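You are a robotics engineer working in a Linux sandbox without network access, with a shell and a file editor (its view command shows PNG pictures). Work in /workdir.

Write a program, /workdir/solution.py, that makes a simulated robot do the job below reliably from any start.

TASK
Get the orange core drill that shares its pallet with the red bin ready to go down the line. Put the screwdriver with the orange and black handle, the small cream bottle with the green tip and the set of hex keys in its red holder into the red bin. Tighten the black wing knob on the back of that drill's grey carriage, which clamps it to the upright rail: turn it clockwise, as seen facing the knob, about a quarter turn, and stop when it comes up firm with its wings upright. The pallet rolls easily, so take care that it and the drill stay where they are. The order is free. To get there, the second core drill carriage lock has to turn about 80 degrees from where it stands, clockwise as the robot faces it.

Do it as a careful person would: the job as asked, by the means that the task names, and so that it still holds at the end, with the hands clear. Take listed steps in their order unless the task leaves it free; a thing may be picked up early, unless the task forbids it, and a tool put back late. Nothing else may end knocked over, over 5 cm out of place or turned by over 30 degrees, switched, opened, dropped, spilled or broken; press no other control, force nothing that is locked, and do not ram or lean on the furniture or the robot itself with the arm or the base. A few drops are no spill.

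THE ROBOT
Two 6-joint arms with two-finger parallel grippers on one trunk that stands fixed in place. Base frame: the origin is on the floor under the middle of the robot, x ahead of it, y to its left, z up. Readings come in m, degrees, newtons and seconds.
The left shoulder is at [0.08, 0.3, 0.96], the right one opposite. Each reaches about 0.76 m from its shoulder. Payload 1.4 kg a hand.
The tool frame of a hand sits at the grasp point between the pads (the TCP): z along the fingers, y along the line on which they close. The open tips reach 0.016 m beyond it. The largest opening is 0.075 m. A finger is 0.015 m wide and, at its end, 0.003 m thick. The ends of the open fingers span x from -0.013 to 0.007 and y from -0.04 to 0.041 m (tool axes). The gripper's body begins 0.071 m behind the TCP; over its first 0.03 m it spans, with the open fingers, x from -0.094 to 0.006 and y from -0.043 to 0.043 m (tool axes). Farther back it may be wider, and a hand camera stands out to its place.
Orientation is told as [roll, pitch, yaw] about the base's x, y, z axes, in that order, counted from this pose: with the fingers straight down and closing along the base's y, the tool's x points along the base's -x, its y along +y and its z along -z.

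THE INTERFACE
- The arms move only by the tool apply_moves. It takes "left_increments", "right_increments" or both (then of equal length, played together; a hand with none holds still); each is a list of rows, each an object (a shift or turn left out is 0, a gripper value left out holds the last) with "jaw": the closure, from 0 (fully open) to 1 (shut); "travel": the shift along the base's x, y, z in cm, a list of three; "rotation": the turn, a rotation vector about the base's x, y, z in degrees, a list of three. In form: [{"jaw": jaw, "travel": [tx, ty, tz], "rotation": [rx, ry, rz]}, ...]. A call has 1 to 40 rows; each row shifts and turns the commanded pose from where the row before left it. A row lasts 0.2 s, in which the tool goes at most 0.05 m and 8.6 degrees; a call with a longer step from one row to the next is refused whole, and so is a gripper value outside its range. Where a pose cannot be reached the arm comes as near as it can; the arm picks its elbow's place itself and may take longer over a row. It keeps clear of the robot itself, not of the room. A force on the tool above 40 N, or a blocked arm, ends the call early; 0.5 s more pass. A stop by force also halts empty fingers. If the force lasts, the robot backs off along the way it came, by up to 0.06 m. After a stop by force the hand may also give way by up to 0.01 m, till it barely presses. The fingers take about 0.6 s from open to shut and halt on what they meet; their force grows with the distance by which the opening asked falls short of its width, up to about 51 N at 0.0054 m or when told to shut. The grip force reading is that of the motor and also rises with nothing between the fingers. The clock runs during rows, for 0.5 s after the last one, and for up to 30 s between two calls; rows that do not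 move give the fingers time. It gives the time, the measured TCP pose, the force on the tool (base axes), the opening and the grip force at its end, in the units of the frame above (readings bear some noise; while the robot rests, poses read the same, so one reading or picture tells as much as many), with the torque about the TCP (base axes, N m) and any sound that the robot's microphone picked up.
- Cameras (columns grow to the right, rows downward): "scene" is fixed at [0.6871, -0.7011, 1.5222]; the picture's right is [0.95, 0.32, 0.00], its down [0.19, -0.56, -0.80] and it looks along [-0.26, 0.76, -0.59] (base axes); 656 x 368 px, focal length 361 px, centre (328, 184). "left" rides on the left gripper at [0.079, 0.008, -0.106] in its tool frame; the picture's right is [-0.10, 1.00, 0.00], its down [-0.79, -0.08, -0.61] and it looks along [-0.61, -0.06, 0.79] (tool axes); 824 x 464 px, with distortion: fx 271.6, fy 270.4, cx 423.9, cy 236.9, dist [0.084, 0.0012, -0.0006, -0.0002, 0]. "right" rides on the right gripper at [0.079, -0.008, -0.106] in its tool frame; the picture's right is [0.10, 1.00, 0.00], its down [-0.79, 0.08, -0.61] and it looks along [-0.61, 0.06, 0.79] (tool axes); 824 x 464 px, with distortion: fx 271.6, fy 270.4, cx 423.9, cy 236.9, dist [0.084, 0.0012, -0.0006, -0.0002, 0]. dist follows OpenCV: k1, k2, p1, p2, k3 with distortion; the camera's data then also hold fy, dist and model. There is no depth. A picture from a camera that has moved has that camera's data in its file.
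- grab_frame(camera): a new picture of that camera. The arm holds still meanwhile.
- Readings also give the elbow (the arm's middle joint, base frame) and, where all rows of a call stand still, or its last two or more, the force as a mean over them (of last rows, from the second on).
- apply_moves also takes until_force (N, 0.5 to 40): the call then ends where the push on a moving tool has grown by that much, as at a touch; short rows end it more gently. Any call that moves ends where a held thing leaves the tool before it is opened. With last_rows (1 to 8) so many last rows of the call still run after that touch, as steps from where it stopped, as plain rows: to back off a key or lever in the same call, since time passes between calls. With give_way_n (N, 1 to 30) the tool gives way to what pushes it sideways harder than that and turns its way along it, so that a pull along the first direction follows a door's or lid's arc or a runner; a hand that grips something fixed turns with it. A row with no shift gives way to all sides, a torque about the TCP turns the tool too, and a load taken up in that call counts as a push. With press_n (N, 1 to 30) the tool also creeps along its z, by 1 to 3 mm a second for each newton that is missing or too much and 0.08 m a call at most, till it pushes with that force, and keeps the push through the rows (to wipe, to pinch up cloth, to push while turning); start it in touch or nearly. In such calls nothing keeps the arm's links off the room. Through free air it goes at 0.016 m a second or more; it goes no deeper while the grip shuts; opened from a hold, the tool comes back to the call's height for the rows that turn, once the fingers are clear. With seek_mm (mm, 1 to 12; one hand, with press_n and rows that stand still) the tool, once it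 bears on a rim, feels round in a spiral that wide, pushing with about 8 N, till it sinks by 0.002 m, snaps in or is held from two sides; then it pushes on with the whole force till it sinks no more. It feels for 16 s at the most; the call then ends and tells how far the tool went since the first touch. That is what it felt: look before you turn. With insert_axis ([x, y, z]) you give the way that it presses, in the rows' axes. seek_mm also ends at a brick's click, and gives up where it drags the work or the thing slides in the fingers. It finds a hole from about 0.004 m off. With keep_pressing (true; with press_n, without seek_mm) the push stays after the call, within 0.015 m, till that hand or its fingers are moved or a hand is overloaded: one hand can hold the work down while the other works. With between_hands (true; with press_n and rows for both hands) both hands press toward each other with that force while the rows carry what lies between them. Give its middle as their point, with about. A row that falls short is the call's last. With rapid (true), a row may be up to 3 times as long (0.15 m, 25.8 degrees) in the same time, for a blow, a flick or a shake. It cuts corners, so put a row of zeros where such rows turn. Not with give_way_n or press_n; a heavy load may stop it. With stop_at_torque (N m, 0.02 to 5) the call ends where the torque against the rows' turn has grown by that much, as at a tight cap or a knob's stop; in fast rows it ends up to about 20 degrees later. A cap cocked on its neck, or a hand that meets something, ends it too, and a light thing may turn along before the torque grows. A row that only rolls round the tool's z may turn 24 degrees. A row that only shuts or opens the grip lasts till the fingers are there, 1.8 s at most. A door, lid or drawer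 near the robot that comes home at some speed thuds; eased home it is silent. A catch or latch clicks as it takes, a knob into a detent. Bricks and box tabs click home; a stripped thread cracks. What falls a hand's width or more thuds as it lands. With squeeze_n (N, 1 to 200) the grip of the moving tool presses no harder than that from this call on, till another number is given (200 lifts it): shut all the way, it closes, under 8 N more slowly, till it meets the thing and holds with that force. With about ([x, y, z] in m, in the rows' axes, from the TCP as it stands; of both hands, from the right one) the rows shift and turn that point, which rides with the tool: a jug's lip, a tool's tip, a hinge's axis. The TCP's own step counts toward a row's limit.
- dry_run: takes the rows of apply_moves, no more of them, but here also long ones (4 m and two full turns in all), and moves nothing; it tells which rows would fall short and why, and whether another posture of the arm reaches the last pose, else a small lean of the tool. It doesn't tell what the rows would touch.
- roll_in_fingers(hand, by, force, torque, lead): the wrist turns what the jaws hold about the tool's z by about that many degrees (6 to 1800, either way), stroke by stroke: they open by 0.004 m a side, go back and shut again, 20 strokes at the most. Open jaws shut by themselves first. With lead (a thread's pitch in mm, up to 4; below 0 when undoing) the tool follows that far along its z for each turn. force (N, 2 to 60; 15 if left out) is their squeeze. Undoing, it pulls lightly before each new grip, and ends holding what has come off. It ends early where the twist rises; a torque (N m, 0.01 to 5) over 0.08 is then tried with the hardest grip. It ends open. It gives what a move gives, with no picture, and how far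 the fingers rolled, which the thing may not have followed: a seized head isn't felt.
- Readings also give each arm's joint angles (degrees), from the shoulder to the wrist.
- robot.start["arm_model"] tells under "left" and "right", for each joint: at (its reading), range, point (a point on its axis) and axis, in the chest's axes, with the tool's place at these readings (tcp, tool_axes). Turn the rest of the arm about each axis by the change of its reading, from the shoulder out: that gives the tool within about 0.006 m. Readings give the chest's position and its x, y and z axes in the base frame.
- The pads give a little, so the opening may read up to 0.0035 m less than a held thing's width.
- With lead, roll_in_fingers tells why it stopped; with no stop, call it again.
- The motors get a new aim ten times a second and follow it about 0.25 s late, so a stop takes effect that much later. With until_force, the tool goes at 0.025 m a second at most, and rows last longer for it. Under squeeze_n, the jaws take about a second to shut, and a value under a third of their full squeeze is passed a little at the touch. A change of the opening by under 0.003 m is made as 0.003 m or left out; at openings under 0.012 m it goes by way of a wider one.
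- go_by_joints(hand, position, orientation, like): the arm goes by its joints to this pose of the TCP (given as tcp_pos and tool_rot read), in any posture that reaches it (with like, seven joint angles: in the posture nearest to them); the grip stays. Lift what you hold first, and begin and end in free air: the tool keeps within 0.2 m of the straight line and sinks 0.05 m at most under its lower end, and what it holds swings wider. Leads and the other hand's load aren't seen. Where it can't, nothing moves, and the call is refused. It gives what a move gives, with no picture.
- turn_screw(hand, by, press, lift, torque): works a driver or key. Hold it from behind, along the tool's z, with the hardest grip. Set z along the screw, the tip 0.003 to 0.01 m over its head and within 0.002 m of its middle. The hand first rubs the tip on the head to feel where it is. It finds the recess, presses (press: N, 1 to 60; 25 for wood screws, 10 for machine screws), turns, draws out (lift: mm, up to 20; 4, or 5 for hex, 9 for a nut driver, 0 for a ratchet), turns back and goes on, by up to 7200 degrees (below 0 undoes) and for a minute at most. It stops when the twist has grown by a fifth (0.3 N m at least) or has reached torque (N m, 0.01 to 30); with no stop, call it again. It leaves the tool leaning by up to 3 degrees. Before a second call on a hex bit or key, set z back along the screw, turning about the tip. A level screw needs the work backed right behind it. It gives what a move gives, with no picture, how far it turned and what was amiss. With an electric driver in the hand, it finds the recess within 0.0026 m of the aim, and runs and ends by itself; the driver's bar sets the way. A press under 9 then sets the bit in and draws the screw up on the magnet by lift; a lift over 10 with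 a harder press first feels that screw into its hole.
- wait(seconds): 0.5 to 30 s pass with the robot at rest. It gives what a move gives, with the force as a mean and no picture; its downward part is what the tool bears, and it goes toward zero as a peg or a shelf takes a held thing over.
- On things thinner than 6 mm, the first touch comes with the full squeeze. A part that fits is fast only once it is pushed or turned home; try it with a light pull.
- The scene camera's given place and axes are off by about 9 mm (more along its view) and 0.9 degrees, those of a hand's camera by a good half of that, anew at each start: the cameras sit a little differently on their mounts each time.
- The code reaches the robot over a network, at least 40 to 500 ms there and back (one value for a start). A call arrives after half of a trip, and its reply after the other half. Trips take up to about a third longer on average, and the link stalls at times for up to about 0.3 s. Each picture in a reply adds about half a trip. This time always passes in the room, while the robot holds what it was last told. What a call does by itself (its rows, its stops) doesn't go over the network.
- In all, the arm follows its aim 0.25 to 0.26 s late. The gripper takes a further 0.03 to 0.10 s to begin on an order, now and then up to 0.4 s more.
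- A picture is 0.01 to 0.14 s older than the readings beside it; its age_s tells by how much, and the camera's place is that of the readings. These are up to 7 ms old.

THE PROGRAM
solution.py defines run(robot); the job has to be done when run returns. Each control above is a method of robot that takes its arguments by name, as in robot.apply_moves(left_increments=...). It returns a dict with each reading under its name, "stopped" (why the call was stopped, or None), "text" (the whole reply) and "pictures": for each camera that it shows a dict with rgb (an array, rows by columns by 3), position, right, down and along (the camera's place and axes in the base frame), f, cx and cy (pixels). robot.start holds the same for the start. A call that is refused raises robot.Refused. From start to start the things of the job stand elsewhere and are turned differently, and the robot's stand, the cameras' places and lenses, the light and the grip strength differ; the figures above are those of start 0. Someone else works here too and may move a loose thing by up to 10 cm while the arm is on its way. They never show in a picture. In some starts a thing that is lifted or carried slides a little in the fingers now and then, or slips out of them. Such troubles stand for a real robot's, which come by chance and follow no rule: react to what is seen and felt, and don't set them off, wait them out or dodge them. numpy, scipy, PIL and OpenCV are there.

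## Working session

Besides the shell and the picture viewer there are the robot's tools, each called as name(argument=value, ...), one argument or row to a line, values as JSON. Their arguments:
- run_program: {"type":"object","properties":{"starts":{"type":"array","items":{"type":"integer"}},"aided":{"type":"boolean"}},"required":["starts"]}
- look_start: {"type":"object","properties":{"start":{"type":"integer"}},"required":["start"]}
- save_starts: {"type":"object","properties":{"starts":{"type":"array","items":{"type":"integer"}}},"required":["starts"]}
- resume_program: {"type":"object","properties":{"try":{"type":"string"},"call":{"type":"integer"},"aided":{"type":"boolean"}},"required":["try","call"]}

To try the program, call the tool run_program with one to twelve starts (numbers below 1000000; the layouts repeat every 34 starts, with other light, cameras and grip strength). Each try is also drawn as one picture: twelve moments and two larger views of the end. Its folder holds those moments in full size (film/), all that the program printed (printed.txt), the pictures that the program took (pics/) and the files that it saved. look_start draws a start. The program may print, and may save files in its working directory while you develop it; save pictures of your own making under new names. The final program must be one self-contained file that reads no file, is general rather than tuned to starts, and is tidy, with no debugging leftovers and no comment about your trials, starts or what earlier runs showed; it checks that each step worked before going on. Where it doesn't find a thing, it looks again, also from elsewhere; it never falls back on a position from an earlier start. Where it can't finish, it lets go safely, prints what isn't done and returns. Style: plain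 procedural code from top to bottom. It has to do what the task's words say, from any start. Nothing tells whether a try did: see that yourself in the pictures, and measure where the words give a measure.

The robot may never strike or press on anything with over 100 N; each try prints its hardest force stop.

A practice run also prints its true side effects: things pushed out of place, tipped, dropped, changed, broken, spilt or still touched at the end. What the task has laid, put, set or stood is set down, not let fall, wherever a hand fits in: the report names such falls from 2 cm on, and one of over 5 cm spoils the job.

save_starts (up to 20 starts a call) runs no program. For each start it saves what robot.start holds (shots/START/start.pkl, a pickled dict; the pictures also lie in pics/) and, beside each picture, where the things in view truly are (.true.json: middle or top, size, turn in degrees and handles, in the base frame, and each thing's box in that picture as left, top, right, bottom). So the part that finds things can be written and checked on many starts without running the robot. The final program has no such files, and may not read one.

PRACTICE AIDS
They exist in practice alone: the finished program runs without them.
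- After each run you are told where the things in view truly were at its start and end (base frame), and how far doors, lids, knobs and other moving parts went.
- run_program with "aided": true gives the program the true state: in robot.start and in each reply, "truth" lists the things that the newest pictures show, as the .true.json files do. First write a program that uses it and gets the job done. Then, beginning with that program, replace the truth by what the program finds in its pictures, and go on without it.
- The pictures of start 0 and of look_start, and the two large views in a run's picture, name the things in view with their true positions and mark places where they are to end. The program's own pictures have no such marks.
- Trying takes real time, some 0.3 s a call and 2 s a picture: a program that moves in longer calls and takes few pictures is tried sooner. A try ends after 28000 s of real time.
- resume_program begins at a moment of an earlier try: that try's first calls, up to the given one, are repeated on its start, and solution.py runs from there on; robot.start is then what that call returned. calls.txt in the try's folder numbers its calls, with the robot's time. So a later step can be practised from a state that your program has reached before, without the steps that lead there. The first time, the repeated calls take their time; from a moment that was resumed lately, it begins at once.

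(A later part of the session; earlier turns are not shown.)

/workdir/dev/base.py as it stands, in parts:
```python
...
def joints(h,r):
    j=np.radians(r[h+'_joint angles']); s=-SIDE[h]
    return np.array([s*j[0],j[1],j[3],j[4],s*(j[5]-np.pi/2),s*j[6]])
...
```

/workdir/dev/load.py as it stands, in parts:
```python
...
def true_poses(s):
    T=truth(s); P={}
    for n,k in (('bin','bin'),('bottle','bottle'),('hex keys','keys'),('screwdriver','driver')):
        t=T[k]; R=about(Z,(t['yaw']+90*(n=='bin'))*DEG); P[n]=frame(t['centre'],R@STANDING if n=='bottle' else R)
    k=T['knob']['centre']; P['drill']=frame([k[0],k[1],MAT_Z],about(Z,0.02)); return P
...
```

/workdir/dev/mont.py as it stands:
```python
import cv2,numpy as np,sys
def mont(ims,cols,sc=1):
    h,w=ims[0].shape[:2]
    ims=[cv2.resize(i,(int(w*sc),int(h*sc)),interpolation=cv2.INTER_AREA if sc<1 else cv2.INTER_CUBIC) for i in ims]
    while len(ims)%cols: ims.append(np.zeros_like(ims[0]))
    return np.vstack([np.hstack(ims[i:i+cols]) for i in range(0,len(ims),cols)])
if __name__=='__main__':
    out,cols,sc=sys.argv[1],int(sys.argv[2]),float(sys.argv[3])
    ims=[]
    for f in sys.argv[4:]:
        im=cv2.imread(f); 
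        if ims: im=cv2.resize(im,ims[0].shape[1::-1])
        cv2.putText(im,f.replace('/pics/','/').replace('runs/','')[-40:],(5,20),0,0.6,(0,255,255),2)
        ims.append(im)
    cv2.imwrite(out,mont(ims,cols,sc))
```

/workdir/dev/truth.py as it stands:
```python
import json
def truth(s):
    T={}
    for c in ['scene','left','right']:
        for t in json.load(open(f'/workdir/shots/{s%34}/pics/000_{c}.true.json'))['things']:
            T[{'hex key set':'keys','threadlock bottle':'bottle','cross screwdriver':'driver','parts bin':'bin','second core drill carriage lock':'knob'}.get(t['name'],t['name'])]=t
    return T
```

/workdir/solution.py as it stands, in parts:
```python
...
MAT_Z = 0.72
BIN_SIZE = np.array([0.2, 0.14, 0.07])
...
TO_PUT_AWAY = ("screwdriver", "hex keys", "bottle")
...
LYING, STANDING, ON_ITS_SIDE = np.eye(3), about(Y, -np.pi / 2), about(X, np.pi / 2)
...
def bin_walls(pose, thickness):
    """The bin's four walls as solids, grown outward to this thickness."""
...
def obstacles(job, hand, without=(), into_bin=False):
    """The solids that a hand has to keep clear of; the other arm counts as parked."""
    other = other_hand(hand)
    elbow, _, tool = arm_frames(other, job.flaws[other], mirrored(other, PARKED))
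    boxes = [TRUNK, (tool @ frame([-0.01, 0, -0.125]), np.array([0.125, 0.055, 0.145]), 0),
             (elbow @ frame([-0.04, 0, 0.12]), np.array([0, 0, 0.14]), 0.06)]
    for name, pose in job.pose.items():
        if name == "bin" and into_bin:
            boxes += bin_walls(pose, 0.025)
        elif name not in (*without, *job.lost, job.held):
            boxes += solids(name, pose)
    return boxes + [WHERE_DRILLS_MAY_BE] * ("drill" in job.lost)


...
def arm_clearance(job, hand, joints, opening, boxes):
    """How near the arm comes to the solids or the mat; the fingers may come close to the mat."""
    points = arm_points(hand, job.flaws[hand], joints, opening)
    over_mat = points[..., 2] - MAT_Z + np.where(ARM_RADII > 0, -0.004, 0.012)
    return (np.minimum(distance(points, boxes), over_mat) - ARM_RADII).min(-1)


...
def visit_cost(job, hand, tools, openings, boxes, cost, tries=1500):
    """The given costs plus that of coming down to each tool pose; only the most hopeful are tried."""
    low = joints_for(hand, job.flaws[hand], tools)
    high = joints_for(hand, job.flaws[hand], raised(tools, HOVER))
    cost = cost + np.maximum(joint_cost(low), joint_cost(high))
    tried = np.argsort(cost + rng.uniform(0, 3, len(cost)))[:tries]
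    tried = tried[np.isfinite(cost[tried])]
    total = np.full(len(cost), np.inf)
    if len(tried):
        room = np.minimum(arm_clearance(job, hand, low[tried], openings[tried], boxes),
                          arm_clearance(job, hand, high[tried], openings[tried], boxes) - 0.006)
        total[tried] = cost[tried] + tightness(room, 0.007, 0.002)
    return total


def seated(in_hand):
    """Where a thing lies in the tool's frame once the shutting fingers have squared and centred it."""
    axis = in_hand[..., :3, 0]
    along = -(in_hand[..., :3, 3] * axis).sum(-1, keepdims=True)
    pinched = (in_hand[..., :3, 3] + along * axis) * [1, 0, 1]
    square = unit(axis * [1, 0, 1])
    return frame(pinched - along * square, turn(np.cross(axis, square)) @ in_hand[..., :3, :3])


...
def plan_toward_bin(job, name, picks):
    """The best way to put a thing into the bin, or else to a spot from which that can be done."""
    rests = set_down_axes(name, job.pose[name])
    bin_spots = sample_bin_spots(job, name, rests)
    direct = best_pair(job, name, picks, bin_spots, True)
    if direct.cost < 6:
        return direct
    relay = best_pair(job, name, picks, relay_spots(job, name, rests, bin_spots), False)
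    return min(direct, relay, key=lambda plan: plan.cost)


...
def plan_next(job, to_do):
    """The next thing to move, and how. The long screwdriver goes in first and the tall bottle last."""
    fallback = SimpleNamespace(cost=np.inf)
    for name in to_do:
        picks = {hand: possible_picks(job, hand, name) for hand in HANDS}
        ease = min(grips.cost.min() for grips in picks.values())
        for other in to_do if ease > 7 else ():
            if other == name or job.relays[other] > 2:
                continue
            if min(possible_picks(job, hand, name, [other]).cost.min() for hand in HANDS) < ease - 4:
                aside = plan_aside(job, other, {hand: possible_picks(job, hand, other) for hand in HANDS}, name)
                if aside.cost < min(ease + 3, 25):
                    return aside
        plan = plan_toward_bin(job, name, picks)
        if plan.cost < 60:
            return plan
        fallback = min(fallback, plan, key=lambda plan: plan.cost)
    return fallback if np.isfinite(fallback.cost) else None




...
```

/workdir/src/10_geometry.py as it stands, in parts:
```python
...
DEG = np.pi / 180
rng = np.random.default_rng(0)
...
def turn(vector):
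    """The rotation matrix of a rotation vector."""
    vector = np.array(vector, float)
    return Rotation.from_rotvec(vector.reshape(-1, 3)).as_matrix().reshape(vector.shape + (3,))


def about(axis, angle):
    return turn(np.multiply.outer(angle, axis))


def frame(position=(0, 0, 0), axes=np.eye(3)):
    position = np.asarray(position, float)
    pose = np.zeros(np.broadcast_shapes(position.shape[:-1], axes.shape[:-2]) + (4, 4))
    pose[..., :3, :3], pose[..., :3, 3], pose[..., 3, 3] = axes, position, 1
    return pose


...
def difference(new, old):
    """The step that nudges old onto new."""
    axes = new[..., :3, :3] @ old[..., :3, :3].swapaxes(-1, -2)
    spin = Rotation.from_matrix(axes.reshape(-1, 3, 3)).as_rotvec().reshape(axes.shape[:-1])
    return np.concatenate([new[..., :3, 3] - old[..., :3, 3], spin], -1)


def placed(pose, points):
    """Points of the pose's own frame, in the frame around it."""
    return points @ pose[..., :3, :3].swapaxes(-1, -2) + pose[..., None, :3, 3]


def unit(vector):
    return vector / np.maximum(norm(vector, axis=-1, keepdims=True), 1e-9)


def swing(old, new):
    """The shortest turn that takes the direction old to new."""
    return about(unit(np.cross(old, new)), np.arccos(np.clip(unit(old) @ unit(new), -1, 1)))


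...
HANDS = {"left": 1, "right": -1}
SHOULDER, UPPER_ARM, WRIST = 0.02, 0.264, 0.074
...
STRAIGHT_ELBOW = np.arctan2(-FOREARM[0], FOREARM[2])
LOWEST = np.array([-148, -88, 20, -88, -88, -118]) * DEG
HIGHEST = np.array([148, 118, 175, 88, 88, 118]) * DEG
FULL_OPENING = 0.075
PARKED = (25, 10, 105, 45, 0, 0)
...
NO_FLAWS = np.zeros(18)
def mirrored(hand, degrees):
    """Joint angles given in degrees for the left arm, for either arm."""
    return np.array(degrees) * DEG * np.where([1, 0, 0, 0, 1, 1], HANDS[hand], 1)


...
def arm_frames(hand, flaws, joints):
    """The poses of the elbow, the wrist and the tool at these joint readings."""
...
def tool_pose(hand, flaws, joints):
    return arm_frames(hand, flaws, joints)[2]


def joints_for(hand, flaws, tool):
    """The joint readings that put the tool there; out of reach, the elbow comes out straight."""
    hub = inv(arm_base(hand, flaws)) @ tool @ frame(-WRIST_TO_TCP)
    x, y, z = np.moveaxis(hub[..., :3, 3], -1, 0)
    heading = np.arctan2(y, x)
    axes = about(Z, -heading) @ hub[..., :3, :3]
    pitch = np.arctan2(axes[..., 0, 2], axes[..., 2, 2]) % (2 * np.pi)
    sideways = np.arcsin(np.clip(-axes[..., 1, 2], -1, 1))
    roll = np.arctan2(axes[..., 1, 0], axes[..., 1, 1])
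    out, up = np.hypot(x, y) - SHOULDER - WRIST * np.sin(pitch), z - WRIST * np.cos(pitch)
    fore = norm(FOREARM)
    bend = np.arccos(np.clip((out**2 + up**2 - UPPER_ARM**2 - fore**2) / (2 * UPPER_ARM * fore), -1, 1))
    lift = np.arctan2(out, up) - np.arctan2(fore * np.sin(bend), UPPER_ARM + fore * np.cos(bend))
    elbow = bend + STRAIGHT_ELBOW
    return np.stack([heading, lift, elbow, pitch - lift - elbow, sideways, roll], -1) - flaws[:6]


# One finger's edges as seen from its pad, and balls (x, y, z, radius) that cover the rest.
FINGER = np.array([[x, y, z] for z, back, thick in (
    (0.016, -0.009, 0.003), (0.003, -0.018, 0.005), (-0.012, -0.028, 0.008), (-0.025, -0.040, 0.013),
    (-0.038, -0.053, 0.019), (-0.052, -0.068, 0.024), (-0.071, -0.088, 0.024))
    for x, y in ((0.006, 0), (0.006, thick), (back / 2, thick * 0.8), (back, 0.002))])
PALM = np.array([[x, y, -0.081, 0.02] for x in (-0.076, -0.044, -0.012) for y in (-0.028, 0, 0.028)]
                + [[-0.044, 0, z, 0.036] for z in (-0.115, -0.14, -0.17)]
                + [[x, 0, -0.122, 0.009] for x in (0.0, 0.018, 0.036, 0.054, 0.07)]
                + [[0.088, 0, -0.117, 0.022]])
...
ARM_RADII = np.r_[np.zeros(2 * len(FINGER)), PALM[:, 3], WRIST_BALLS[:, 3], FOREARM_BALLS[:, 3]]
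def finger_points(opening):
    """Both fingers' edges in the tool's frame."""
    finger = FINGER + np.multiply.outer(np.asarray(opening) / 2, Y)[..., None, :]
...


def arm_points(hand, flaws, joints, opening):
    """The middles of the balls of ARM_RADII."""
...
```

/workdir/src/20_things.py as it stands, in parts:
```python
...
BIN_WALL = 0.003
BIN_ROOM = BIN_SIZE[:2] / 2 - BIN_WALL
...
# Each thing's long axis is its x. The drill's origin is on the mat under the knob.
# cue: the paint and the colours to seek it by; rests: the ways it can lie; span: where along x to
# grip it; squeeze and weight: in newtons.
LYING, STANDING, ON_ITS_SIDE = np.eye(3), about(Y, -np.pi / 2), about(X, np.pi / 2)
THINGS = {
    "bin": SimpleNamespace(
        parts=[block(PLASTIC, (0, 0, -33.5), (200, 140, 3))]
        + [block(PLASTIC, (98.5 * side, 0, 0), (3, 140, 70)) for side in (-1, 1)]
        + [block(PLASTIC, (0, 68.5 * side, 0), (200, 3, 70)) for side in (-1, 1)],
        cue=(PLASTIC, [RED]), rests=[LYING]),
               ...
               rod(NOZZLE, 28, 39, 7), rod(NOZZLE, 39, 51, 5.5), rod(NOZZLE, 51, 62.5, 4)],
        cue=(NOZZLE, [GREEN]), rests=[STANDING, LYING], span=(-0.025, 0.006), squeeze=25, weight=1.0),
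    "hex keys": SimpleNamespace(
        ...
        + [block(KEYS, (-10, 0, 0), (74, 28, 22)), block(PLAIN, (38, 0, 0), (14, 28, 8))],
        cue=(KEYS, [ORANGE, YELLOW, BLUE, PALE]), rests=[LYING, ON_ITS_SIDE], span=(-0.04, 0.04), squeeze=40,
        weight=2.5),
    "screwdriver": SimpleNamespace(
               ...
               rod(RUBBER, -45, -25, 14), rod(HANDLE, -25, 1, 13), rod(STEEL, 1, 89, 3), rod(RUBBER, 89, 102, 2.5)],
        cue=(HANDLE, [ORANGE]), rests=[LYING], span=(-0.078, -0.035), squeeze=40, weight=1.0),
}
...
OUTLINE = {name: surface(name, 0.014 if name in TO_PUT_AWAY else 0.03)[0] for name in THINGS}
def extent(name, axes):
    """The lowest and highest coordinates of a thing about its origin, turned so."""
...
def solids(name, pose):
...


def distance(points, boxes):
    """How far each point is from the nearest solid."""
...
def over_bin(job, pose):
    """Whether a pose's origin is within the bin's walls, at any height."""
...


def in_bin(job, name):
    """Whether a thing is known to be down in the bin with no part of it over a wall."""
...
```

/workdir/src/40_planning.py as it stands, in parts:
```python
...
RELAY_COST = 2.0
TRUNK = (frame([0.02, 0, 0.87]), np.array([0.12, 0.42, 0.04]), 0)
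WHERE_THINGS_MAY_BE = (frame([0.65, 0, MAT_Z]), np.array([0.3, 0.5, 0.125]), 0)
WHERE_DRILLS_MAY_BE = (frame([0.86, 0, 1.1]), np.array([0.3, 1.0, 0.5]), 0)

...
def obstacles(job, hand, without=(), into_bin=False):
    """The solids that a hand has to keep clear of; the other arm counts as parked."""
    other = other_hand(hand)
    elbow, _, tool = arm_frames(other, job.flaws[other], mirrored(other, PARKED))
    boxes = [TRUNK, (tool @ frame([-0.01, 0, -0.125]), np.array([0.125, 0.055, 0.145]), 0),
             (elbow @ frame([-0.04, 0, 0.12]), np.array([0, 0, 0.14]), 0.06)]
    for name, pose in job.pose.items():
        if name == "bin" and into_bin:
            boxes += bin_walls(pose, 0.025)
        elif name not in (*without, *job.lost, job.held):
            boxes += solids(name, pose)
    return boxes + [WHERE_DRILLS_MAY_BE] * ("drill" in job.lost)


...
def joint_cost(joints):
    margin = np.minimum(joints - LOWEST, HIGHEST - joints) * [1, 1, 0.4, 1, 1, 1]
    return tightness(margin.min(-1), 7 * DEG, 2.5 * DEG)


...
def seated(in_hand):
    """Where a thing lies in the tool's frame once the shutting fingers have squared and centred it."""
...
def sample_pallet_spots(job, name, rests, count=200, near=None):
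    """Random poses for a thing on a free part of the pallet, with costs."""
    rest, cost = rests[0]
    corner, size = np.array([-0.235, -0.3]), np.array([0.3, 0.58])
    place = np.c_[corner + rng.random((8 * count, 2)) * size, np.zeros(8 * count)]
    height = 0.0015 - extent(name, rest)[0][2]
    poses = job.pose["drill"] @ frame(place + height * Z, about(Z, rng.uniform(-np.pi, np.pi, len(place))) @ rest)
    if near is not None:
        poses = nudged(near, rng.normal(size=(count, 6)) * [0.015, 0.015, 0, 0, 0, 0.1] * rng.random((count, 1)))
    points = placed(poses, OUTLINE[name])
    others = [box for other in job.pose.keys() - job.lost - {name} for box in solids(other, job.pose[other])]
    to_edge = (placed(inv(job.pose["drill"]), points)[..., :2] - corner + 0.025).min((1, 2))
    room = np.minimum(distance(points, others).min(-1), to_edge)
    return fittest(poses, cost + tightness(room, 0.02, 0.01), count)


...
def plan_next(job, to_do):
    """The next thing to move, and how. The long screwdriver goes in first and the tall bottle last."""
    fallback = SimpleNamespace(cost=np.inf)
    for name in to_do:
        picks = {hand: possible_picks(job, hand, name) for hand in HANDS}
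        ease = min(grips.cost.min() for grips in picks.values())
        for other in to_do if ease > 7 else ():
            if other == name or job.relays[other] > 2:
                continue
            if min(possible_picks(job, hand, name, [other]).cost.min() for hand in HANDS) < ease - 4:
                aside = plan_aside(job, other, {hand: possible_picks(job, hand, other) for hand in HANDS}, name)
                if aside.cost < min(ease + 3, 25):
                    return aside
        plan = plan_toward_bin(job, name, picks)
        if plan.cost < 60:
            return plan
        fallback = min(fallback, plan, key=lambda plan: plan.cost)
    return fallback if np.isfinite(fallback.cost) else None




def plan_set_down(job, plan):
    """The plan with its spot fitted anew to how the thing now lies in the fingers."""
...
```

```bash
cd /workdir; python - <<'E'
import re
def sub(f,a,b,n=1):
    s=open(f).read(); assert s.count(a)>=1,(f,a); open(f,'w').write(s.replace(a,b) if n==0 else s.replace(a,b,n))
g='src/10_geometry.py'
sub(g,'LOWEST = np.array([-148, -88, 20,','LOWEST = np.array([-148, -88, 20,')
sub(g,'''out of reach, the elbow comes out straight."""''','''out of reach, the elbow comes out nearly straight."""''')
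sub(g,'''/ (2 * UPPER_ARM * fore), -1, 1))''','''/ (2 * UPPER_ARM * fore), -1, 0.997))''')
sub(g,'''# One finger's edges as seen from its pad, and balls (x, y, z, radius) that cover the rest.
FINGER = np.array([[x, y, z] for z, back, thick in (
    (0.016, -0.009, 0.003), (0.003, -0.018, 0.005), (-0.012, -0.028, 0.008), (-0.025, -0.040, 0.013),
    (-0.038, -0.053, 0.019), (-0.052, -0.068, 0.024), (-0.071, -0.088, 0.024))
    for x, y in ((0.006, 0), (0.006, thick), (back / 2, thick * 0.8), (back, 0.002))])
''','''# One finger's edges as seen from its pad, and balls (x, y, z, radius) that cover the rest.
FINGER = np.array([[x, y, z] for z, back, thick in (
    (16, -9, 3), (8, -14, 4), (0, -20, 5.5), (-8, -25, 7), (-16, -32, 9.5), (-25, -40, 13), (-34, -49, 17),
    (-43, -58, 21), (-52, -68, 24), (-62, -78, 24), (-71, -88, 24))
    for x, y in ((6, 0), (6, thick), (back / 2, thick * 0.8), (back, 2))]) / 1000
''')
p='src/40_planning.py'
sub(p,'''np.array([0.12, 0.42, 0.04]), 0)''','''(0.12, 0.42, 0.04), False)''')
sub(p,'''np.array([0.3, 0.5, 0.125]), 0)''','''(0.3, 0.5, 0.125), False)''')
sub(p,'''np.array([0.3, 1.0, 0.5]), 0)''','''(0.3, 1.0, 0.5), False)''')
sub(p,'''    boxes = [TRUNK, (tool @ frame([-0.01, 0, -0.125]), np.array([0.125, 0.055, 0.145]), 0),
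             (elbow @ frame([-0.04, 0, 0.12]), np.array([0, 0, 0.14]), 0.06)]
    for name, pose in job.pose.items():
        if name == "bin" and into_bin:
            boxes += bin_walls(pose, 0.025)
        elif name not in (*without, *job.lost, job.held):
            boxes += solids(name, pose)
''','''    boxes = [TRUNK, (tool @ frame([-0.01, 0, -0.125]), (0.125, 0.055, 0.145), False),
             (elbow @ frame([-0.04, 0, 0.12], STANDING), (0.19, 0.06, 0.06), True)]
    for name in job.pose.keys() - job.lost - {job.held, *without}:
        if name != "bin":
            boxes += solids(name, job.pose[name])
        else:
            boxes += solids(name, job.pose[name])[1:] if into_bin else [(job.pose[name], BIN_SIZE / 2, False)]
''')
sub(p,'''    margin = np.minimum(joints - LOWEST, HIGHEST - joints) * [1, 1, 0.4, 1, 1, 1]''','''    margin = np.minimum(joints - LOWEST, HIGHEST - joints) * [1, 1, 0.3, 1, 1, 1]''')
sub(p,'''    others = [box for other in job.pose.keys() - job.lost - {name} for box in solids(other, job.pose[other])]
    to_edge''','''    others = obstacles(job, "left", [name])
    to_edge''')
sub(p,'''    return fallback if np.isfinite(fallback.cost) else None




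def''','''    return fallback if np.isfinite(fallback.cost) else None


def''')
E
cat > dev/plantest.py <<'E'
exec(open('/workdir/dev/load.py').read())
def describe(job,p):
    tool=job.pose[p.name]@inv(p.grip); t2=p.spot@inv(seated(p.grip)); tilt=np.degrees(np.arctan2(-tool[2,0],-tool[2,2]))
    drop=p.spot[2,3]+extent(p.name,p.spot[:3,:3])[0][2]-MAT_Z
    return f"{p.name[:3]}{p.hand[0].upper()}>{'BIN' if p.into_bin else 'mat'} c{p.cost:.0f} t{tilt:.0f}"+(f' drop{drop*1000:.0f}' if drop>0.007 else '')
def make(s): return SimpleNamespace(pose=true_poses(s),lost=set(),held=None,flaws={h:NO_FLAWS for h in HANDS},joints={h:mirrored(h,PARKED) for h in HANDS},relays={n:0 for n in TO_PUT_AWAY})
if __name__=='__main__':
  for s in eval(sys.argv[1]):
    job=make(s); o=[]; t=time.time()
    for k in range(10):
        todo=[n for n in TO_PUT_AWAY if not in_bin(job,n)]
        if not todo: break
        p=plan_next(job,todo)
        if p is None: o.append('STUCK'); break
        o.append(describe(job,p)); job.pose[p.name]=p.spot; job.relays[p.name]+=not p.into_bin
    print(s,f'{time.time()-t:.0f}s',' | '.join(o),flush=True)
E
export OMP_NUM_THREADS=1; (python dev/plantest.py 'range(0,17)' > out/p1.txt 2>&1 &  python dev/plantest.py 'range(17,34)' > out/p2.txt 2>&1; wait); cat out/p1.txt out/p2.txt
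```

```text
0 3s scrR>mat c11 t42 | scrL>BIN c5 t24 | hexL>BIN c22 t-5 drop38 | botL>BIN c2 t40
1 3s scrL>BIN c5 t7 | hexL>BIN c13 t-5 | botL>BIN c2 t51
2 3s scrR>mat c25 t-5 | scrR>BIN c18 t40 drop21 | hexL>BIN c21 t44 | botL>BIN c2 t29
3 3s scrR>BIN c13 t42 drop21 | hexL>BIN c33 t39 drop38 | botR>BIN c3 t57
4 6s scrR>mat c21 t41 | scrR>mat c23 t39 | scrL>BIN c9 t38 drop13 | hexR>mat c16 t40 | hexL>BIN c15 t40 drop21 | botL>BIN c3 t58
5 5s scrR>BIN c11 t29 drop21 | hexR>mat c14 t44 | hexL>BIN c9 t39 | botL>BIN c2 t32
6 6s scrR>mat c14 t38 | scrL>BIN c11 t27 drop21 | hexL>mat c37 t35 | hexR>mat c34 t44 | hexL>BIN c33 t40 drop38 | botL>BIN c4 t60
7 3s scrR>mat c29 t34 | scrR>BIN c24 t41 drop38 | hexL>BIN c6 t34 | botR>BIN c2 t57
8 4s scrR>BIN c11 t-3 drop21 | hexR>BIN c10 t42 | botL>BIN c2 t39
9 4s scrR>BIN c24 t44 drop38 | botR>BIN c2 t54 | STUCK
10 9s botR>mat c3 t47 | scrR>mat c50 t46 | scrR>mat c49 t39 | scrR>mat c52 t39 | scrR>mat c56 t41 | hexL>BIN c2 t39 | botL>BIN c2 t33 | scrR>mat c42 t38 | scrL>BIN c23 t41 drop38
11 3s scrR>mat c28 t37 | scrR>BIN c23 t40 drop38 | hexR>BIN c19 t41 | botL>BIN c2 t39
12 3s scrR>BIN c10 t35 drop13 | hexL>BIN c23 t45 drop38 | botL>BIN c2 t57
13 3s scrR>BIN c8 t24 drop13 | hexL>BIN c12 t27 drop21 | botR>BIN c2 t48
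14 4s scrR>mat c7 t-3 | scrL>BIN c4 t23 | hexL>BIN c11 t9 | botL>BIN c2 t38
15 4s scrR>BIN c16 t38 drop21 | hexR>mat c38 t45 | hexR>BIN c31 t46 drop38 | botR>BIN c2 t49
16 4s scrR>mat c9 t17 | scrL>BIN c4 t22 | hexL>BIN c20 t21 drop21 | botL>BIN c2 t45
17 2s scrR>BIN c31 t47 drop38 | hexL>BIN c18 t46 | botL>BIN c3 t46
18 4s scrR>mat c12 t15 | scrL>BIN c8 t22 drop13 | hexL>BIN c12 t41 | botL>BIN c2 t53
19 4s scrR>mat c13 t-26 | scrL>BIN c6 t21 | hexL>BIN c19 t14 | botL>BIN c3 t61
20 5s scrR>mat c31 t12 | scrR>mat c14 t27 | scrL>BIN c6 t20 | hexL>BIN c11 t10 drop21 | botL>BIN c1 t45
21 3s scrL>BIN c11 t36 | hexL>BIN c32 t45 drop38 | botR>BIN c2 t45
22 6s scrR>mat c10 t29 | scrL>BIN c5 t24 | hexR>mat c13 t42 | hexL>BIN c20 t15 drop38 | botL>BIN c2 t45
23 4s scrR>mat c9 t-3 | scrL>BIN c4 t24 | hexL>BIN c21 t42 drop38 | botR>BIN c2 t49
24 5s scrR>mat c15 t28 | scrR>BIN c16 t28 drop13 | hexL>BIN c8 t23 | botL>BIN c2 t49
25 3s scrR>mat c42 t36 | scrL>BIN c11 t36 drop13 | hexL>BIN c15 t32 drop13 | botL>BIN c1 t38
26 3s scrR>BIN c14 t35 drop13 | hexR>BIN c18 t42 drop21 | botR>BIN c2 t59
27 5s scrR>mat c10 t7 | scrL>BIN c5 t8 | hexR>mat c16 t44 | hexL>BIN c10 t22 drop21 | botL>BIN c2 t41
28 4s scrR>mat c24 t20 | scrL>BIN c13 t49 | hexR>BIN c25 t40 drop39 | botL>BIN c2 t43
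29 4s scrR>mat c18 t-16 | scrL>BIN c7 t40 | hexL>BIN c10 t29 drop13 | botL>BIN c2 t52
30 6s scrR>BIN c7 t27 drop13 | hexR>mat c23 t24 | hexR>mat c19 t30 | hexR>BIN c22 t46 drop38 | botR>BIN c2 t52
31 5s scrR>mat c7 t14 | scrL>BIN c4 t21 | hexR>mat c13 t42 | hexL>BIN c10 t23 drop13 | botL>BIN c2 t30
32 4s scrR>mat c12 t34 | scrR>BIN c13 t24 drop21 | hexL>BIN c12 t46 drop13 | botL>BIN c2 t32
33 4s scrR>mat c10 t13 | scrL>BIN c7 t18 | hexR>BIN c24 t45 drop38 | botL>BIN c2 t50
```

```bash
cd /workdir; cp -r src old/src2; cat > src/40_planning.py <<'E'
# ---------------------------------------------------------------- choosing grips and spots

# A grip and a spot are each made from six choices between -1 and 1, and rated by a cost: about 1
# for each margin that is just ample, and UNUSABLE or more where one is too small.
UNUSABLE = 100
RELAY_COST = 2.5
HOVER = 0.09
RELEASE_GAP = 0.006
TRUNK = (frame([0.02, 0, 0.87]), (0.12, 0.42, 0.04), False)
WHERE_THINGS_MAY_BE = (frame([0.65, 0, MAT_Z]), (0.3, 0.5, 0.125), False)
WHERE_DRILLS_MAY_BE = (frame([0.86, 0, 1.1]), (0.3, 1.0, 0.5), False)
# The part of the pallet that things may be put on, about the drill's origin.
FREE_MIDDLE, FREE_HALF = np.array([-0.04, -0.01]), np.array([0.22, 0.3])


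def other_hand(hand):
    return "left" if hand == "right" else "right"


def tool_now(job, hand):
    return tool_pose(hand, job.flaws[hand], job.joints[hand])


def obstacles(job, hand, without=(), into_bin=False):
    """The solids that a hand has to keep clear of; the other arm counts as parked."""
    other = other_hand(hand)
    elbow, _, tool = arm_frames(other, job.flaws[other], mirrored(other, PARKED))
    boxes = [TRUNK, (tool @ frame([-0.01, 0, -0.125]), (0.125, 0.055, 0.145), False),
             (elbow @ frame([-0.04, 0, 0.12], STANDING), (0.19, 0.06, 0.06), True)]
    for name in job.pose.keys() - job.lost - {job.held, *without}:
        if name != "bin":
            boxes += solids(name, job.pose[name])
        else:
            boxes += solids(name, job.pose[name])[1:] if into_bin else [(job.pose[name], BIN_SIZE / 2, False)]
    return boxes + [WHERE_DRILLS_MAY_BE] * ("drill" in job.lost)


def tightness(margin, ample, least):
    return np.where(margin > least, (ample / np.maximum(margin, least))**2, UNUSABLE + 20 * (least - margin) / ample)


def joint_cost(joints):
    margin = np.minimum(joints - LOWEST, HIGHEST - joints) * [1, 1, 0.35, 1, 1, 1]
    return tightness(margin.min(-1), 7 * DEG, 2.5 * DEG)


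def arm_clearance(job, hand, joints, opening, boxes):
    """How near the arm comes to the solids or the mat; the fingers may come close to the mat."""
    points = arm_points(hand, job.flaws[hand], joints, opening)
    over_mat = points[..., 2] - MAT_Z + np.where(ARM_RADII > 0, -0.004, 0.012)
    return (np.minimum(distance(points, boxes), over_mat) - ARM_RADII).min(-1)


def raised(tool, height):
    """The tool lifted, at first in the plane of its pads so that they slide off what is between them."""
    across = tool[..., :3, 1]
    return frame(Z * height - across * across[..., 2:] * np.minimum(height, 0.03)) @ tool


def visit_cost(job, hand, tools, openings, boxes, cost, tries):
    """The given costs plus that of coming down to each tool pose; only the most hopeful are tried."""
    low = joints_for(hand, job.flaws[hand], tools)
    high = joints_for(hand, job.flaws[hand], raised(tools, HOVER))
    cost = cost + np.maximum(joint_cost(low), joint_cost(high))
    tried = np.argsort(cost + rng.uniform(0, 4, len(cost)))[:tries]
    room = np.minimum(arm_clearance(job, hand, low[tried], openings[tried], boxes),
                      arm_clearance(job, hand, high[tried], openings[tried], boxes) - 0.006)
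    total = np.full(len(cost), np.inf)
    total[tried] = cost[tried] + tightness(room, 0.008, 0.002)
    return total


def any_choices(count):
    return rng.uniform(-1, 1, (count, 6))


def subset(options, index):
    return SimpleNamespace(**{key: values[index] for key, values in vars(options).items()})


def fittest(options, count):
    return subset(options, np.argsort(options.cost + rng.uniform(0, 2, len(options.cost)))[:count])


def polish(rate, choices, costs, generations=14):
    """The cheapest row of choices that breeding from the best of these comes to, and its cost."""
    for _ in range(generations):
        best = np.argsort(costs)[:20]
        parents = choices[rng.choice(best, (3, 120))]
        noise = rng.normal(size=parents[0].shape) * (rng.random(parents[0].shape) < 0.4)
        children = np.clip(parents[0] + (parents[1] - parents[2]) * rng.uniform(-1, 0.7, (120, 1)).clip(0)
                           + noise * 0.3 * 0.05**rng.random((120, 1)), -1, 1)
        choices, costs = np.r_[choices[best], children], np.r_[costs[best], rate(children)]
    return choices[[costs.argmin()]], costs.min()


def seated(in_hand):
    """Where a thing lies in the tool's frame once the shutting fingers have squared and centred it."""
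    axis = in_hand[..., :3, 0]
    along = -(in_hand[..., :3, 3] * axis).sum(-1, keepdims=True)
    pinched = (in_hand[..., :3, 3] + along * axis) * [1, 0, 1]
    square = unit(axis * [1, 0, 1])
    return frame(pinched - along * square, turn(np.cross(axis, square)) @ in_hand[..., :3, :3])


def make_grips(name, pose, choices):
    """Ways to grip a thing that lies so: its pose in the tool's frame, its width and the opening."""
    along, tilt, side, skew, lean, gap = choices.T
    axis, standing = pose[:3, 0], pose[2, 0] > 0.7
    along, tilt = np.interp(along, (-1, 1), THINGS[name].span), (20 + 55 * tilt) * DEG
    skew, lean = 35 * DEG * skew**3 * (not standing), THINGS[name].lean * lean**3 * (not standing)
    heading = np.arctan2(axis[1], axis[0])
    axes = (about(Z, np.pi * side if standing else heading + np.pi * (side > 0) + skew)
            @ about(X, lean) @ about(Y, np.pi - tilt))
    low, high = extent(name, (swing(axis, Z) if standing else about(Z, -heading)) @ pose[:3, :3])
    width = np.full(len(choices), high[1] - low[1])
    opening = np.minimum(width + 0.026 + 0.013 * gap, FULL_OPENING)
    tools = frame(pose[:3, 3] + np.outer(along, axis) + 0.003 * axes[..., 0], axes)
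    floor = pose[2, 3] + extent(name, pose[:3, :3])[0][2]
    rise = np.maximum(floor + 0.003 - placed(tools, finger_points(opening))[..., 2].min(-1), 0)
    tools, own = raised(tools, rise[:, None]), solids(name, pose)
    room = np.minimum(distance(placed(tools, finger_points(opening)), own).min(-1),
                      (distance(placed(tools, PALM[:, :3]), own) - PALM[:, 3]).min(-1))
    cost = (tightness(room, 0.007, 0.003) + (rise / 0.009)**4 + (tilt / (80 * DEG))**2 + (skew / (12 * DEG))**2
            + (lean / THINGS[name].lean)**2 + choices[:, 0]**2)
    return SimpleNamespace(choices=choices, grip=inv(tools) @ pose, width=width, opening=opening, skew=skew, cost=cost)


def make_picks(job, hand, name, choices, without=()):
    """Grips on a thing where it lies, with the cost of taking it so included."""
    pose = job.pose[name]
    grips, boxes = make_grips(name, pose, choices), obstacles(job, hand, [name, *without], over_bin(job, pose))
    grips.cost = visit_cost(job, hand, pose @ inv(grips.grip), grips.opening, boxes, grips.cost, 1000)
    return grips


def make_spots(job, name, goal, choices):
    """Poses in which to let a thing go, in the bin or on the pallet, at rest or very near it."""
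    yaw, pitch, roll, drop = choices[:, 2:].T
    lying = goal.rest[2, 0] < 0.7
    tipped = about(Y, 20 * DEG * pitch**3 * lying) @ about(X, 1.5 * THINGS[name].lean * roll**3 * lying)
    axes = about(Z, 1.1 * np.pi * yaw) @ tipped @ goal.rest
    low, high = extent(name, axes)
    height = 0.0015 - low[:, 2] + 0.035 * np.maximum(drop, 0)**2 * (lying and goal.into_bin)
    slack = (BIN_ROOM if goal.into_bin else FREE_HALF) - (high - low)[:, :2] / 2
    off = choices[:, :2] * np.maximum(slack - 0.004, 0)
    floor = (job.pose["bin"] @ frame((BIN_WALL - BIN_SIZE[2] / 2) * Z) if goal.into_bin
             else job.pose["drill"] @ frame([*FREE_MIDDLE, 0]))
    poses = floor @ frame(np.c_[off - (high + low)[:, :2] / 2, height], axes)
    fall = height + extent(name, goal.rest)[0][2]
    cost = (fall / 0.009)**2 + 8 * (fall > 0.017) + (name == "bottle" and lying) * 6
    if goal.into_bin:
        cost += tightness((slack - np.abs(off)).min(-1), 0.009, 0.002)
        for other in set(TO_PUT_AWAY) - job.lost - {name}:
            # A lying thing may come to rest on another.
            sunk = frame(-0.009 * Z * lying) @ job.pose[other]
            cost += tightness(gap_between(name, poses, other, sunk), 0.005, 0.001) if over_bin(job, sunk) else 0
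    else:
        room = distance(placed(poses, OUTLINE[name]), obstacles(job, "left", [name])).min(-1)
        cost += tightness(room, 0.02, 0.01) + (fall / 0.006)**2 + goal.outlook(poses)
    return SimpleNamespace(choices=choices, pose=poses, cost=cost)


def gap_between(name, poses, other, its_pose):
    return np.minimum(distance(placed(poses, OUTLINE[name]), solids(other, its_pose)).min(-1),
                      distance(placed(inv(poses) @ its_pose, OUTLINE[other]), solids(name, frame())).min(-1))


def move_cost(job, hand, name, goal, grips, spots, tries=1500):
    """The cost of each grip and spot, and of setting the thing down so."""
    cost = grips.cost + spots.cost + goal.into_bin * (grips.skew / (6 * DEG))**2
    return visit_cost(job, hand, spots.pose @ inv(seated(grips.grip)), grips.width + 2 * RELEASE_GAP,
                      obstacles(job, hand, [name], goal.into_bin), cost, tries)


def pairs_of(grips, spots, count=12000):
    return rng.integers(len(grips.cost), size=count), rng.integers(len(spots.cost), size=count)


def best_move(job, name, picks, goal):
    """The cheapest hand, grip and spot that get a thing to a goal."""
    plans, spots = [], fittest(make_spots(job, name, goal, any_choices(4000)), 800)
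    for hand, grips in picks.items():
        i, j = pairs_of(grips, spots)
        choices, cost = polish(
            lambda rows: move_cost(job, hand, name, goal, make_picks(job, hand, name, rows[:, :6]),
                                   make_spots(job, name, goal, rows[:, 6:])),
            np.c_[grips.choices[i], spots.choices[j]], move_cost(job, hand, name, goal, subset(grips, i), subset(spots, j)))
        grip = subset(make_grips(name, job.pose[name], choices[:, :6]), 0)
        plans.append(SimpleNamespace(
            name=name, hand=hand, goal=goal, grip=grip.grip, width=grip.width, opening=grip.opening, cost=cost,
            choices=choices[0, 6:], spot=make_spots(job, name, goal, choices[:, 6:]).pose[0]))
    return cheapest(plans)


def cheapest(plans):
    return min(plans, key=lambda plan: plan.cost, default=SimpleNamespace(cost=np.inf))


def possible_picks(job, name, without=()):
    """For each hand that can take a thing, its best grips."""
    picks = {}
    for hand in HANDS:
        grips = make_picks(job, hand, name, any_choices(4000), without)
        if grips.cost.min() > 12:
            choices, _ = polish(lambda rows: make_picks(job, hand, name, rows, without).cost, grips.choices, grips.cost)
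            noise = 0.1 * any_choices(600) * np.linspace(0, 1, 600)[:, None]
            grips = make_picks(job, hand, name, np.clip(choices + noise, -1, 1), without)
        if grips.cost.min() < UNUSABLE:
            picks[hand] = fittest(grips, min(400, (grips.cost < UNUSABLE).sum()))
    return picks


def resting(name, pose):
    """The ways to set a thing down that now lies so: its axes, with its length along x or upright."""
    axis = pose[:3, 0]
    flat = swing(about(Z, -np.arctan2(axis[1], axis[0])) @ axis, X) @ about(Z, -np.arctan2(axis[1], axis[0])) @ pose[:3, :3]
    return [STANDING] * (name == "bottle") + [flat] * int(axis[2] < 0.7)


def bin_goal(rest):
    return SimpleNamespace(into_bin=True, rest=rest)


def pallet_goal(rest, outlook=lambda poses: 0):
    """A place on the pallet; the outlook is the cost of going on from each pose."""
    return SimpleNamespace(into_bin=False, rest=rest, outlook=outlook)


def relay_goal(job, name, rest):
    """A place on the pallet from which the thing is easy to get into the bin, or else nearer to it."""
    inside = fittest(make_spots(job, name, bin_goal(rest), any_choices(4000)), 800)
    spots = fittest(make_spots(job, name, pallet_goal(rest), any_choices(1500) * [1, 1, 1, 0, 0, 0]), 500)
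    onward = np.full(len(spots.cost), np.inf)
    for hand in HANDS:
        grips = fittest(make_grips(name, frame(axes=rest), any_choices(1500)), 800)
        i, j = pairs_of(grips, inside)
        grips = subset(grips, i)
        grips.cost = move_cost(job, hand, name, bin_goal(rest), grips, subset(inside, j))
        grips = fittest(grips, 40)
        i, j = pairs_of(grips, spots)
        np.minimum.at(onward, j, visit_cost(job, hand, spots.pose[j] @ inv(grips.grip)[i], grips.opening[i],
                                            obstacles(job, hand, [name]), grips.cost[i], 3000))

    def outlook(poses):
        off = sum((((poses[:, None] - spots.pose)[..., :2, column] / scale)**2).sum(-1)
                  for column, scale in ((0, 0.2), (3, 0.025)))
        return np.minimum((0.7 * onward + off).min(1), 30 + 50 * norm(poses[:, :2, 3] - job.pose["bin"][:2, 3], axis=1))
    return pallet_goal(rest, outlook)


def aside_goal(job, name, away_from):
    """A place on the pallet well away from another thing, and toward the bin."""
    def outlook(poses):
        apart = distance(poses[:, :3, 3], solids(away_from, job.pose[away_from]))
        near_bin = distance(poses[:, :3, 3], solids("bin", job.pose["bin"]))
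        return tightness(apart, 0.12, 0.06) + tightness(near_bin, 0.05, 0.02) + 5 * near_bin
    return pallet_goal(resting(name, job.pose[name])[0], outlook)


def plan_toward_bin(job, name, picks):
    """The best way to put a thing into the bin, or else to a spot from which that can be done."""
    rests = resting(name, job.pose[name])
    direct = cheapest([best_move(job, name, picks, bin_goal(rest)) for rest in rests])
    reluctance = RELAY_COST * (1 + 2 * job.relays[name])
    if direct.cost < 7 + reluctance or not picks:
        return direct
    relay = best_move(job, name, picks, relay_goal(job, name, rests[0]))
    return relay if relay.cost + reluctance < direct.cost else direct


def ease_of(picks):
    return min([grips.cost.min() for grips in picks.values()], default=UNUSABLE)


def plan_next(job, to_do):
    """The next thing to move, and how. The long screwdriver goes in first and the tall bottle last."""
    for name in to_do:
        picks = possible_picks(job, name)
        for other in to_do if ease_of(picks) > 8 else ():
            if other != name and job.relays[other] < 3 and ease_of(possible_picks(job, name, [other])) < ease_of(picks) - 5:
                aside = best_move(job, other, possible_picks(job, other), aside_goal(job, other, name))
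                if aside.cost < min(ease_of(picks) + 3, 25):
                    return aside
        plan = plan_toward_bin(job, name, picks)
        if plan.cost < UNUSABLE:
            return plan
    return None


def refit_spot(job, plan):
    """Fits the plan's spot anew to how the thing now lies in the fingers; whether it is usable."""
    boxes = obstacles(job, plan.hand, [plan.name], plan.goal.into_bin)

    def rate(rows):
        spots = make_spots(job, plan.name, plan.goal, rows)
        change = difference(spots.pose, plan.spot)
        cost = spots.cost + np.minimum((norm(change[:, :3], axis=1) / 0.03)**2 + (norm(change[:, 3:], axis=1) / 0.4)**2, 5)
        return visit_cost(job, plan.hand, spots.pose @ inv(job.grip), np.full(len(rows), plan.width + 2 * RELEASE_GAP),
                          boxes, cost, 600)
    choices = np.r_[[plan.choices], any_choices(2500)]
    choices, plan.cost = polish(rate, choices, rate(choices))
    plan.choices, plan.spot = choices[0], make_spots(job, plan.name, plan.goal, choices).pose[0]
    return plan.cost < UNUSABLE
E
python - <<'E'
def sub(f,a,b,n=1):
    s=open(f).read(); assert s.count(a)>=1,(f,a); open(f,'w').write(s.replace(a,b) if n==0 else s.replace(a,b,n))
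t='/workdir/src/20_things.py'
sub(t,'span=(-0.025, 0.006), squeeze=25, weight=1.0)','span=(-0.03, 0.008), lean=16 * DEG,\n        squeeze=25, weight=1.0)')
sub(t,'span=(-0.04, 0.04), squeeze=40,\n        weight=2.5)','span=(-0.042, 0.042),\n        lean=7 * DEG, squeeze=40, weight=2.5)')
sub(t,'span=(-0.078, -0.035), squeeze=40, weight=1.0)','span=(-0.085, -0.012), lean=18 * DEG,\n        squeeze=40, weight=1.0)')
sub(t,'''# cue: the paint and the colours to seek it by; rests: the ways it can lie; span: where along x to
# grip it; squeeze and weight: in newtons.''','''# cue: the paint and the colours to seek it by; rests: the ways it can lie; span: where along x to
# grip it; lean: how far the grip may lean about x; squeeze and weight: in newtons.''')
sub('/workdir/dev/plantest.py','p.into_bin','p.goal.into_bin',0)
sub('/workdir/dev/plantest.py',"drop=p.spot[2,3]+extent(p.name,p.spot[:3,:3])[0][2]-MAT_Z","drop=p.spot[2,3]+extent(p.name,p.goal.rest)[0][2]-MAT_Z-.003*p.goal.into_bin")
sub('/workdir/dev/plantest.py',"job.pose[p.name]=p.spot;","job.pose[p.name]=settle(p);")
sub('/workdir/dev/plantest.py',"def make(s)","""def settle(p):
    a=p.spot[:3,0]; R=p.spot[:3,:3] if a[2]>.7 else about(Z,np.arctan2(a[1],a[0]))@p.goal.rest
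    return frame([*p.spot[:2,3],MAT_Z+.003*p.goal.into_bin-extent(p.name,R)[0][2]],R)
def make(s)""")
E
export OMP_NUM_THREADS=1; (python dev/plantest.py 'range(0,17)' > out/p1.txt 2>&1 &  python dev/plantest.py 'range(17,34)' > out/p2.txt 2>&1; wait); cat out/p1.txt out/p2.txt
```

```text
0 6s scrR>mat c5 t33 | scrL>BIN c4 t18 | hexL>BIN c6 t-14 drop12 | botL>BIN c2 t53
1 3s scrL>BIN c4 t20 | hexL>BIN c4 t37 drop11 | botL>BIN c2 t48
2 5s scrR>BIN c10 t39 drop13 | hexL>BIN c9 t42 drop13 | botL>BIN c2 t53
3 3s scrR>BIN c7 t44 | hexR>BIN c9 t42 drop16 | botR>BIN c3 t52
4 7s scrL>BIN c5 t45 drop9 | hexR>mat c7 t44 | hexL>BIN c6 t39 drop15 | botL>BIN c3 t56
5 7s scrR>BIN c4 t21 | hexR>mat c7 t42 | hexL>BIN c6 t42 drop13 | botL>BIN c2 t51
6 6s scrR>mat c7 t34 | scrL>BIN c4 t26 | hexL>BIN c7 t25 | botL>BIN c3 t61
7 5s scrR>BIN c10 t15 drop11 | hexL>BIN c6 t43 drop13 | botL>BIN c3 t57
8 3s scrR>BIN c4 t-3 | hexR>BIN c8 t39 drop15 | botL>BIN c2 t52
9 4s scrL>BIN c5 t44 drop9 | botR>BIN c2 t54 | STUCK
10 10s botR>mat c3 t51 | scrR>BIN c30 t39 drop24 | hexL>BIN c6 t27 drop14 | botL>BIN c1 t52
11 8s scrR>BIN c7 t31 drop8 | hexR>mat c12 t46 | hexR>BIN c6 t42 drop13 | botL>BIN c2 t38
12 3s scrR>BIN c5 t37 | hexL>BIN c8 t46 drop11 | botR>BIN c2 t49
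13 3s scrR>BIN c4 t13 | hexL>BIN c6 t43 drop11 | botR>BIN c2 t46
14 4s scrL>BIN c6 t4 | hexL>BIN c5 t31 drop12 | botL>BIN c2 t46
15 4s scrR>BIN c7 t32 drop10 | hexL>BIN c6 t43 drop13 | botR>BIN c2 t53
16 4s scrR>BIN c6 t43 | hexL>BIN c5 t30 drop12 | botL>BIN c2 t46
17 9s scrR>mat c8 t13 | scrL>BIN c5 t20 | hexL>BIN c19 t46 drop22 | botL>BIN c3 t45
18 6s scrR>mat c5 t15 | scrL>BIN c3 t28 | hexL>BIN c5 t44 drop11 | botL>BIN c2 t46
19 6s scrR>mat c6 t-26 | scrL>BIN c3 t26 | hexL>BIN c7 t44 drop16 | botL>BIN c3 t56
20 3s scrR>BIN c7 t35 drop11 | hexL>BIN c6 t9 drop13 | botL>BIN c2 t47
21 6s scrL>BIN c5 t44 drop7 | hexL>BIN c13 t49 drop15 | botL>BIN c2 t54
22 6s scrR>mat c5 t30 | scrL>BIN c3 t9 | hexL>BIN c5 t32 drop13 | botL>BIN c2 t52
23 3s scrR>BIN c3 t17 | hexL>BIN c5 t37 drop12 | botR>BIN c2 t47
24 3s scrR>BIN c5 t11 | hexL>BIN c5 t43 drop12 | botL>BIN c2 t52
25 10s scrR>mat c6 t0 | scrL>BIN c4 t38 | hexL>BIN c10 t29 drop14 | botL>BIN c1 t51
26 4s scrR>BIN c5 t17 | hexR>BIN c7 t46 drop14 | botR>BIN c2 t54
27 11s scrR>mat c6 t25 | scrL>BIN c3 t22 | hexL>BIN c10 t-23 drop14 | botL>BIN c2 t49
28 8s scrR>BIN c6 t5 drop7 | hexR>mat c9 t29 | hexL>BIN c5 t44 drop12 | botL>BIN c1 t-22
29 7s scrR>mat c7 t2 | scrL>BIN c5 t45 drop12 | hexL>BIN c6 t37 drop13 | botL>BIN c2 t49
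30 8s scrR>BIN c4 t18 | botL>mat c2 t52 | hexR>BIN c13 t47 drop12 | botL>BIN c2 t52
31 3s scrR>BIN c4 t16 | hexL>BIN c7 t40 drop13 | botL>BIN c1 t-23
32 3s scrR>BIN c5 t31 | hexL>BIN c5 t46 drop12 | botL>BIN c2 t45
33 7s scrR>BIN c7 t2 drop8 | hexR>mat c7 t-27 | hexL>BIN c7 t42 drop13 | botL>BIN c2 t47
```

```bash
cd /workdir; python - <<'E'
import cv2,sys; sys.path.insert(0,'dev')
from mont import mont
from truth import truth
ims=[cv2.imread(f'shots/{s}/pics/000_scene.png')[90:330,150:500] for s in (9,10,17)]
cv2.imwrite('out/m.png',mont(ims,3,1.6))
for s in (9,10,17):
    T=truth(s); print(s,{k:([round(x,3) for x in T[k]['centre'][:2]],T[k].get('yaw')) for k in ('bin','keys','bottle','driver','knob')})
E
```

```text
9 {'bin': ([0.525, 0.132], -164.0), 'keys': ([0.687, 0.031], 87.0), 'bottle': ([0.674, -0.089], 70.0), 'driver': ([0.492, -0.226], -64.0), 'knob': ([0.704, -0.042], None)}
10 {'bin': ([0.587, 0.208], 141.0), 'keys': ([0.546, 0.02], 153.0), 'bottle': ([0.59, -0.13], -121.0), 'driver': ([0.651, -0.145], -92.0), 'knob': ([0.704, 0.008], None)}
17 {'bin': ([0.657, 0.088], 88.0), 'keys': ([0.603, -0.066], -3.0), 'bottle': ([0.473, -0.123], -73.0), 'driver': ([0.55, -0.338], -8.0), 'knob': ([0.704, -0.092], None)}
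```

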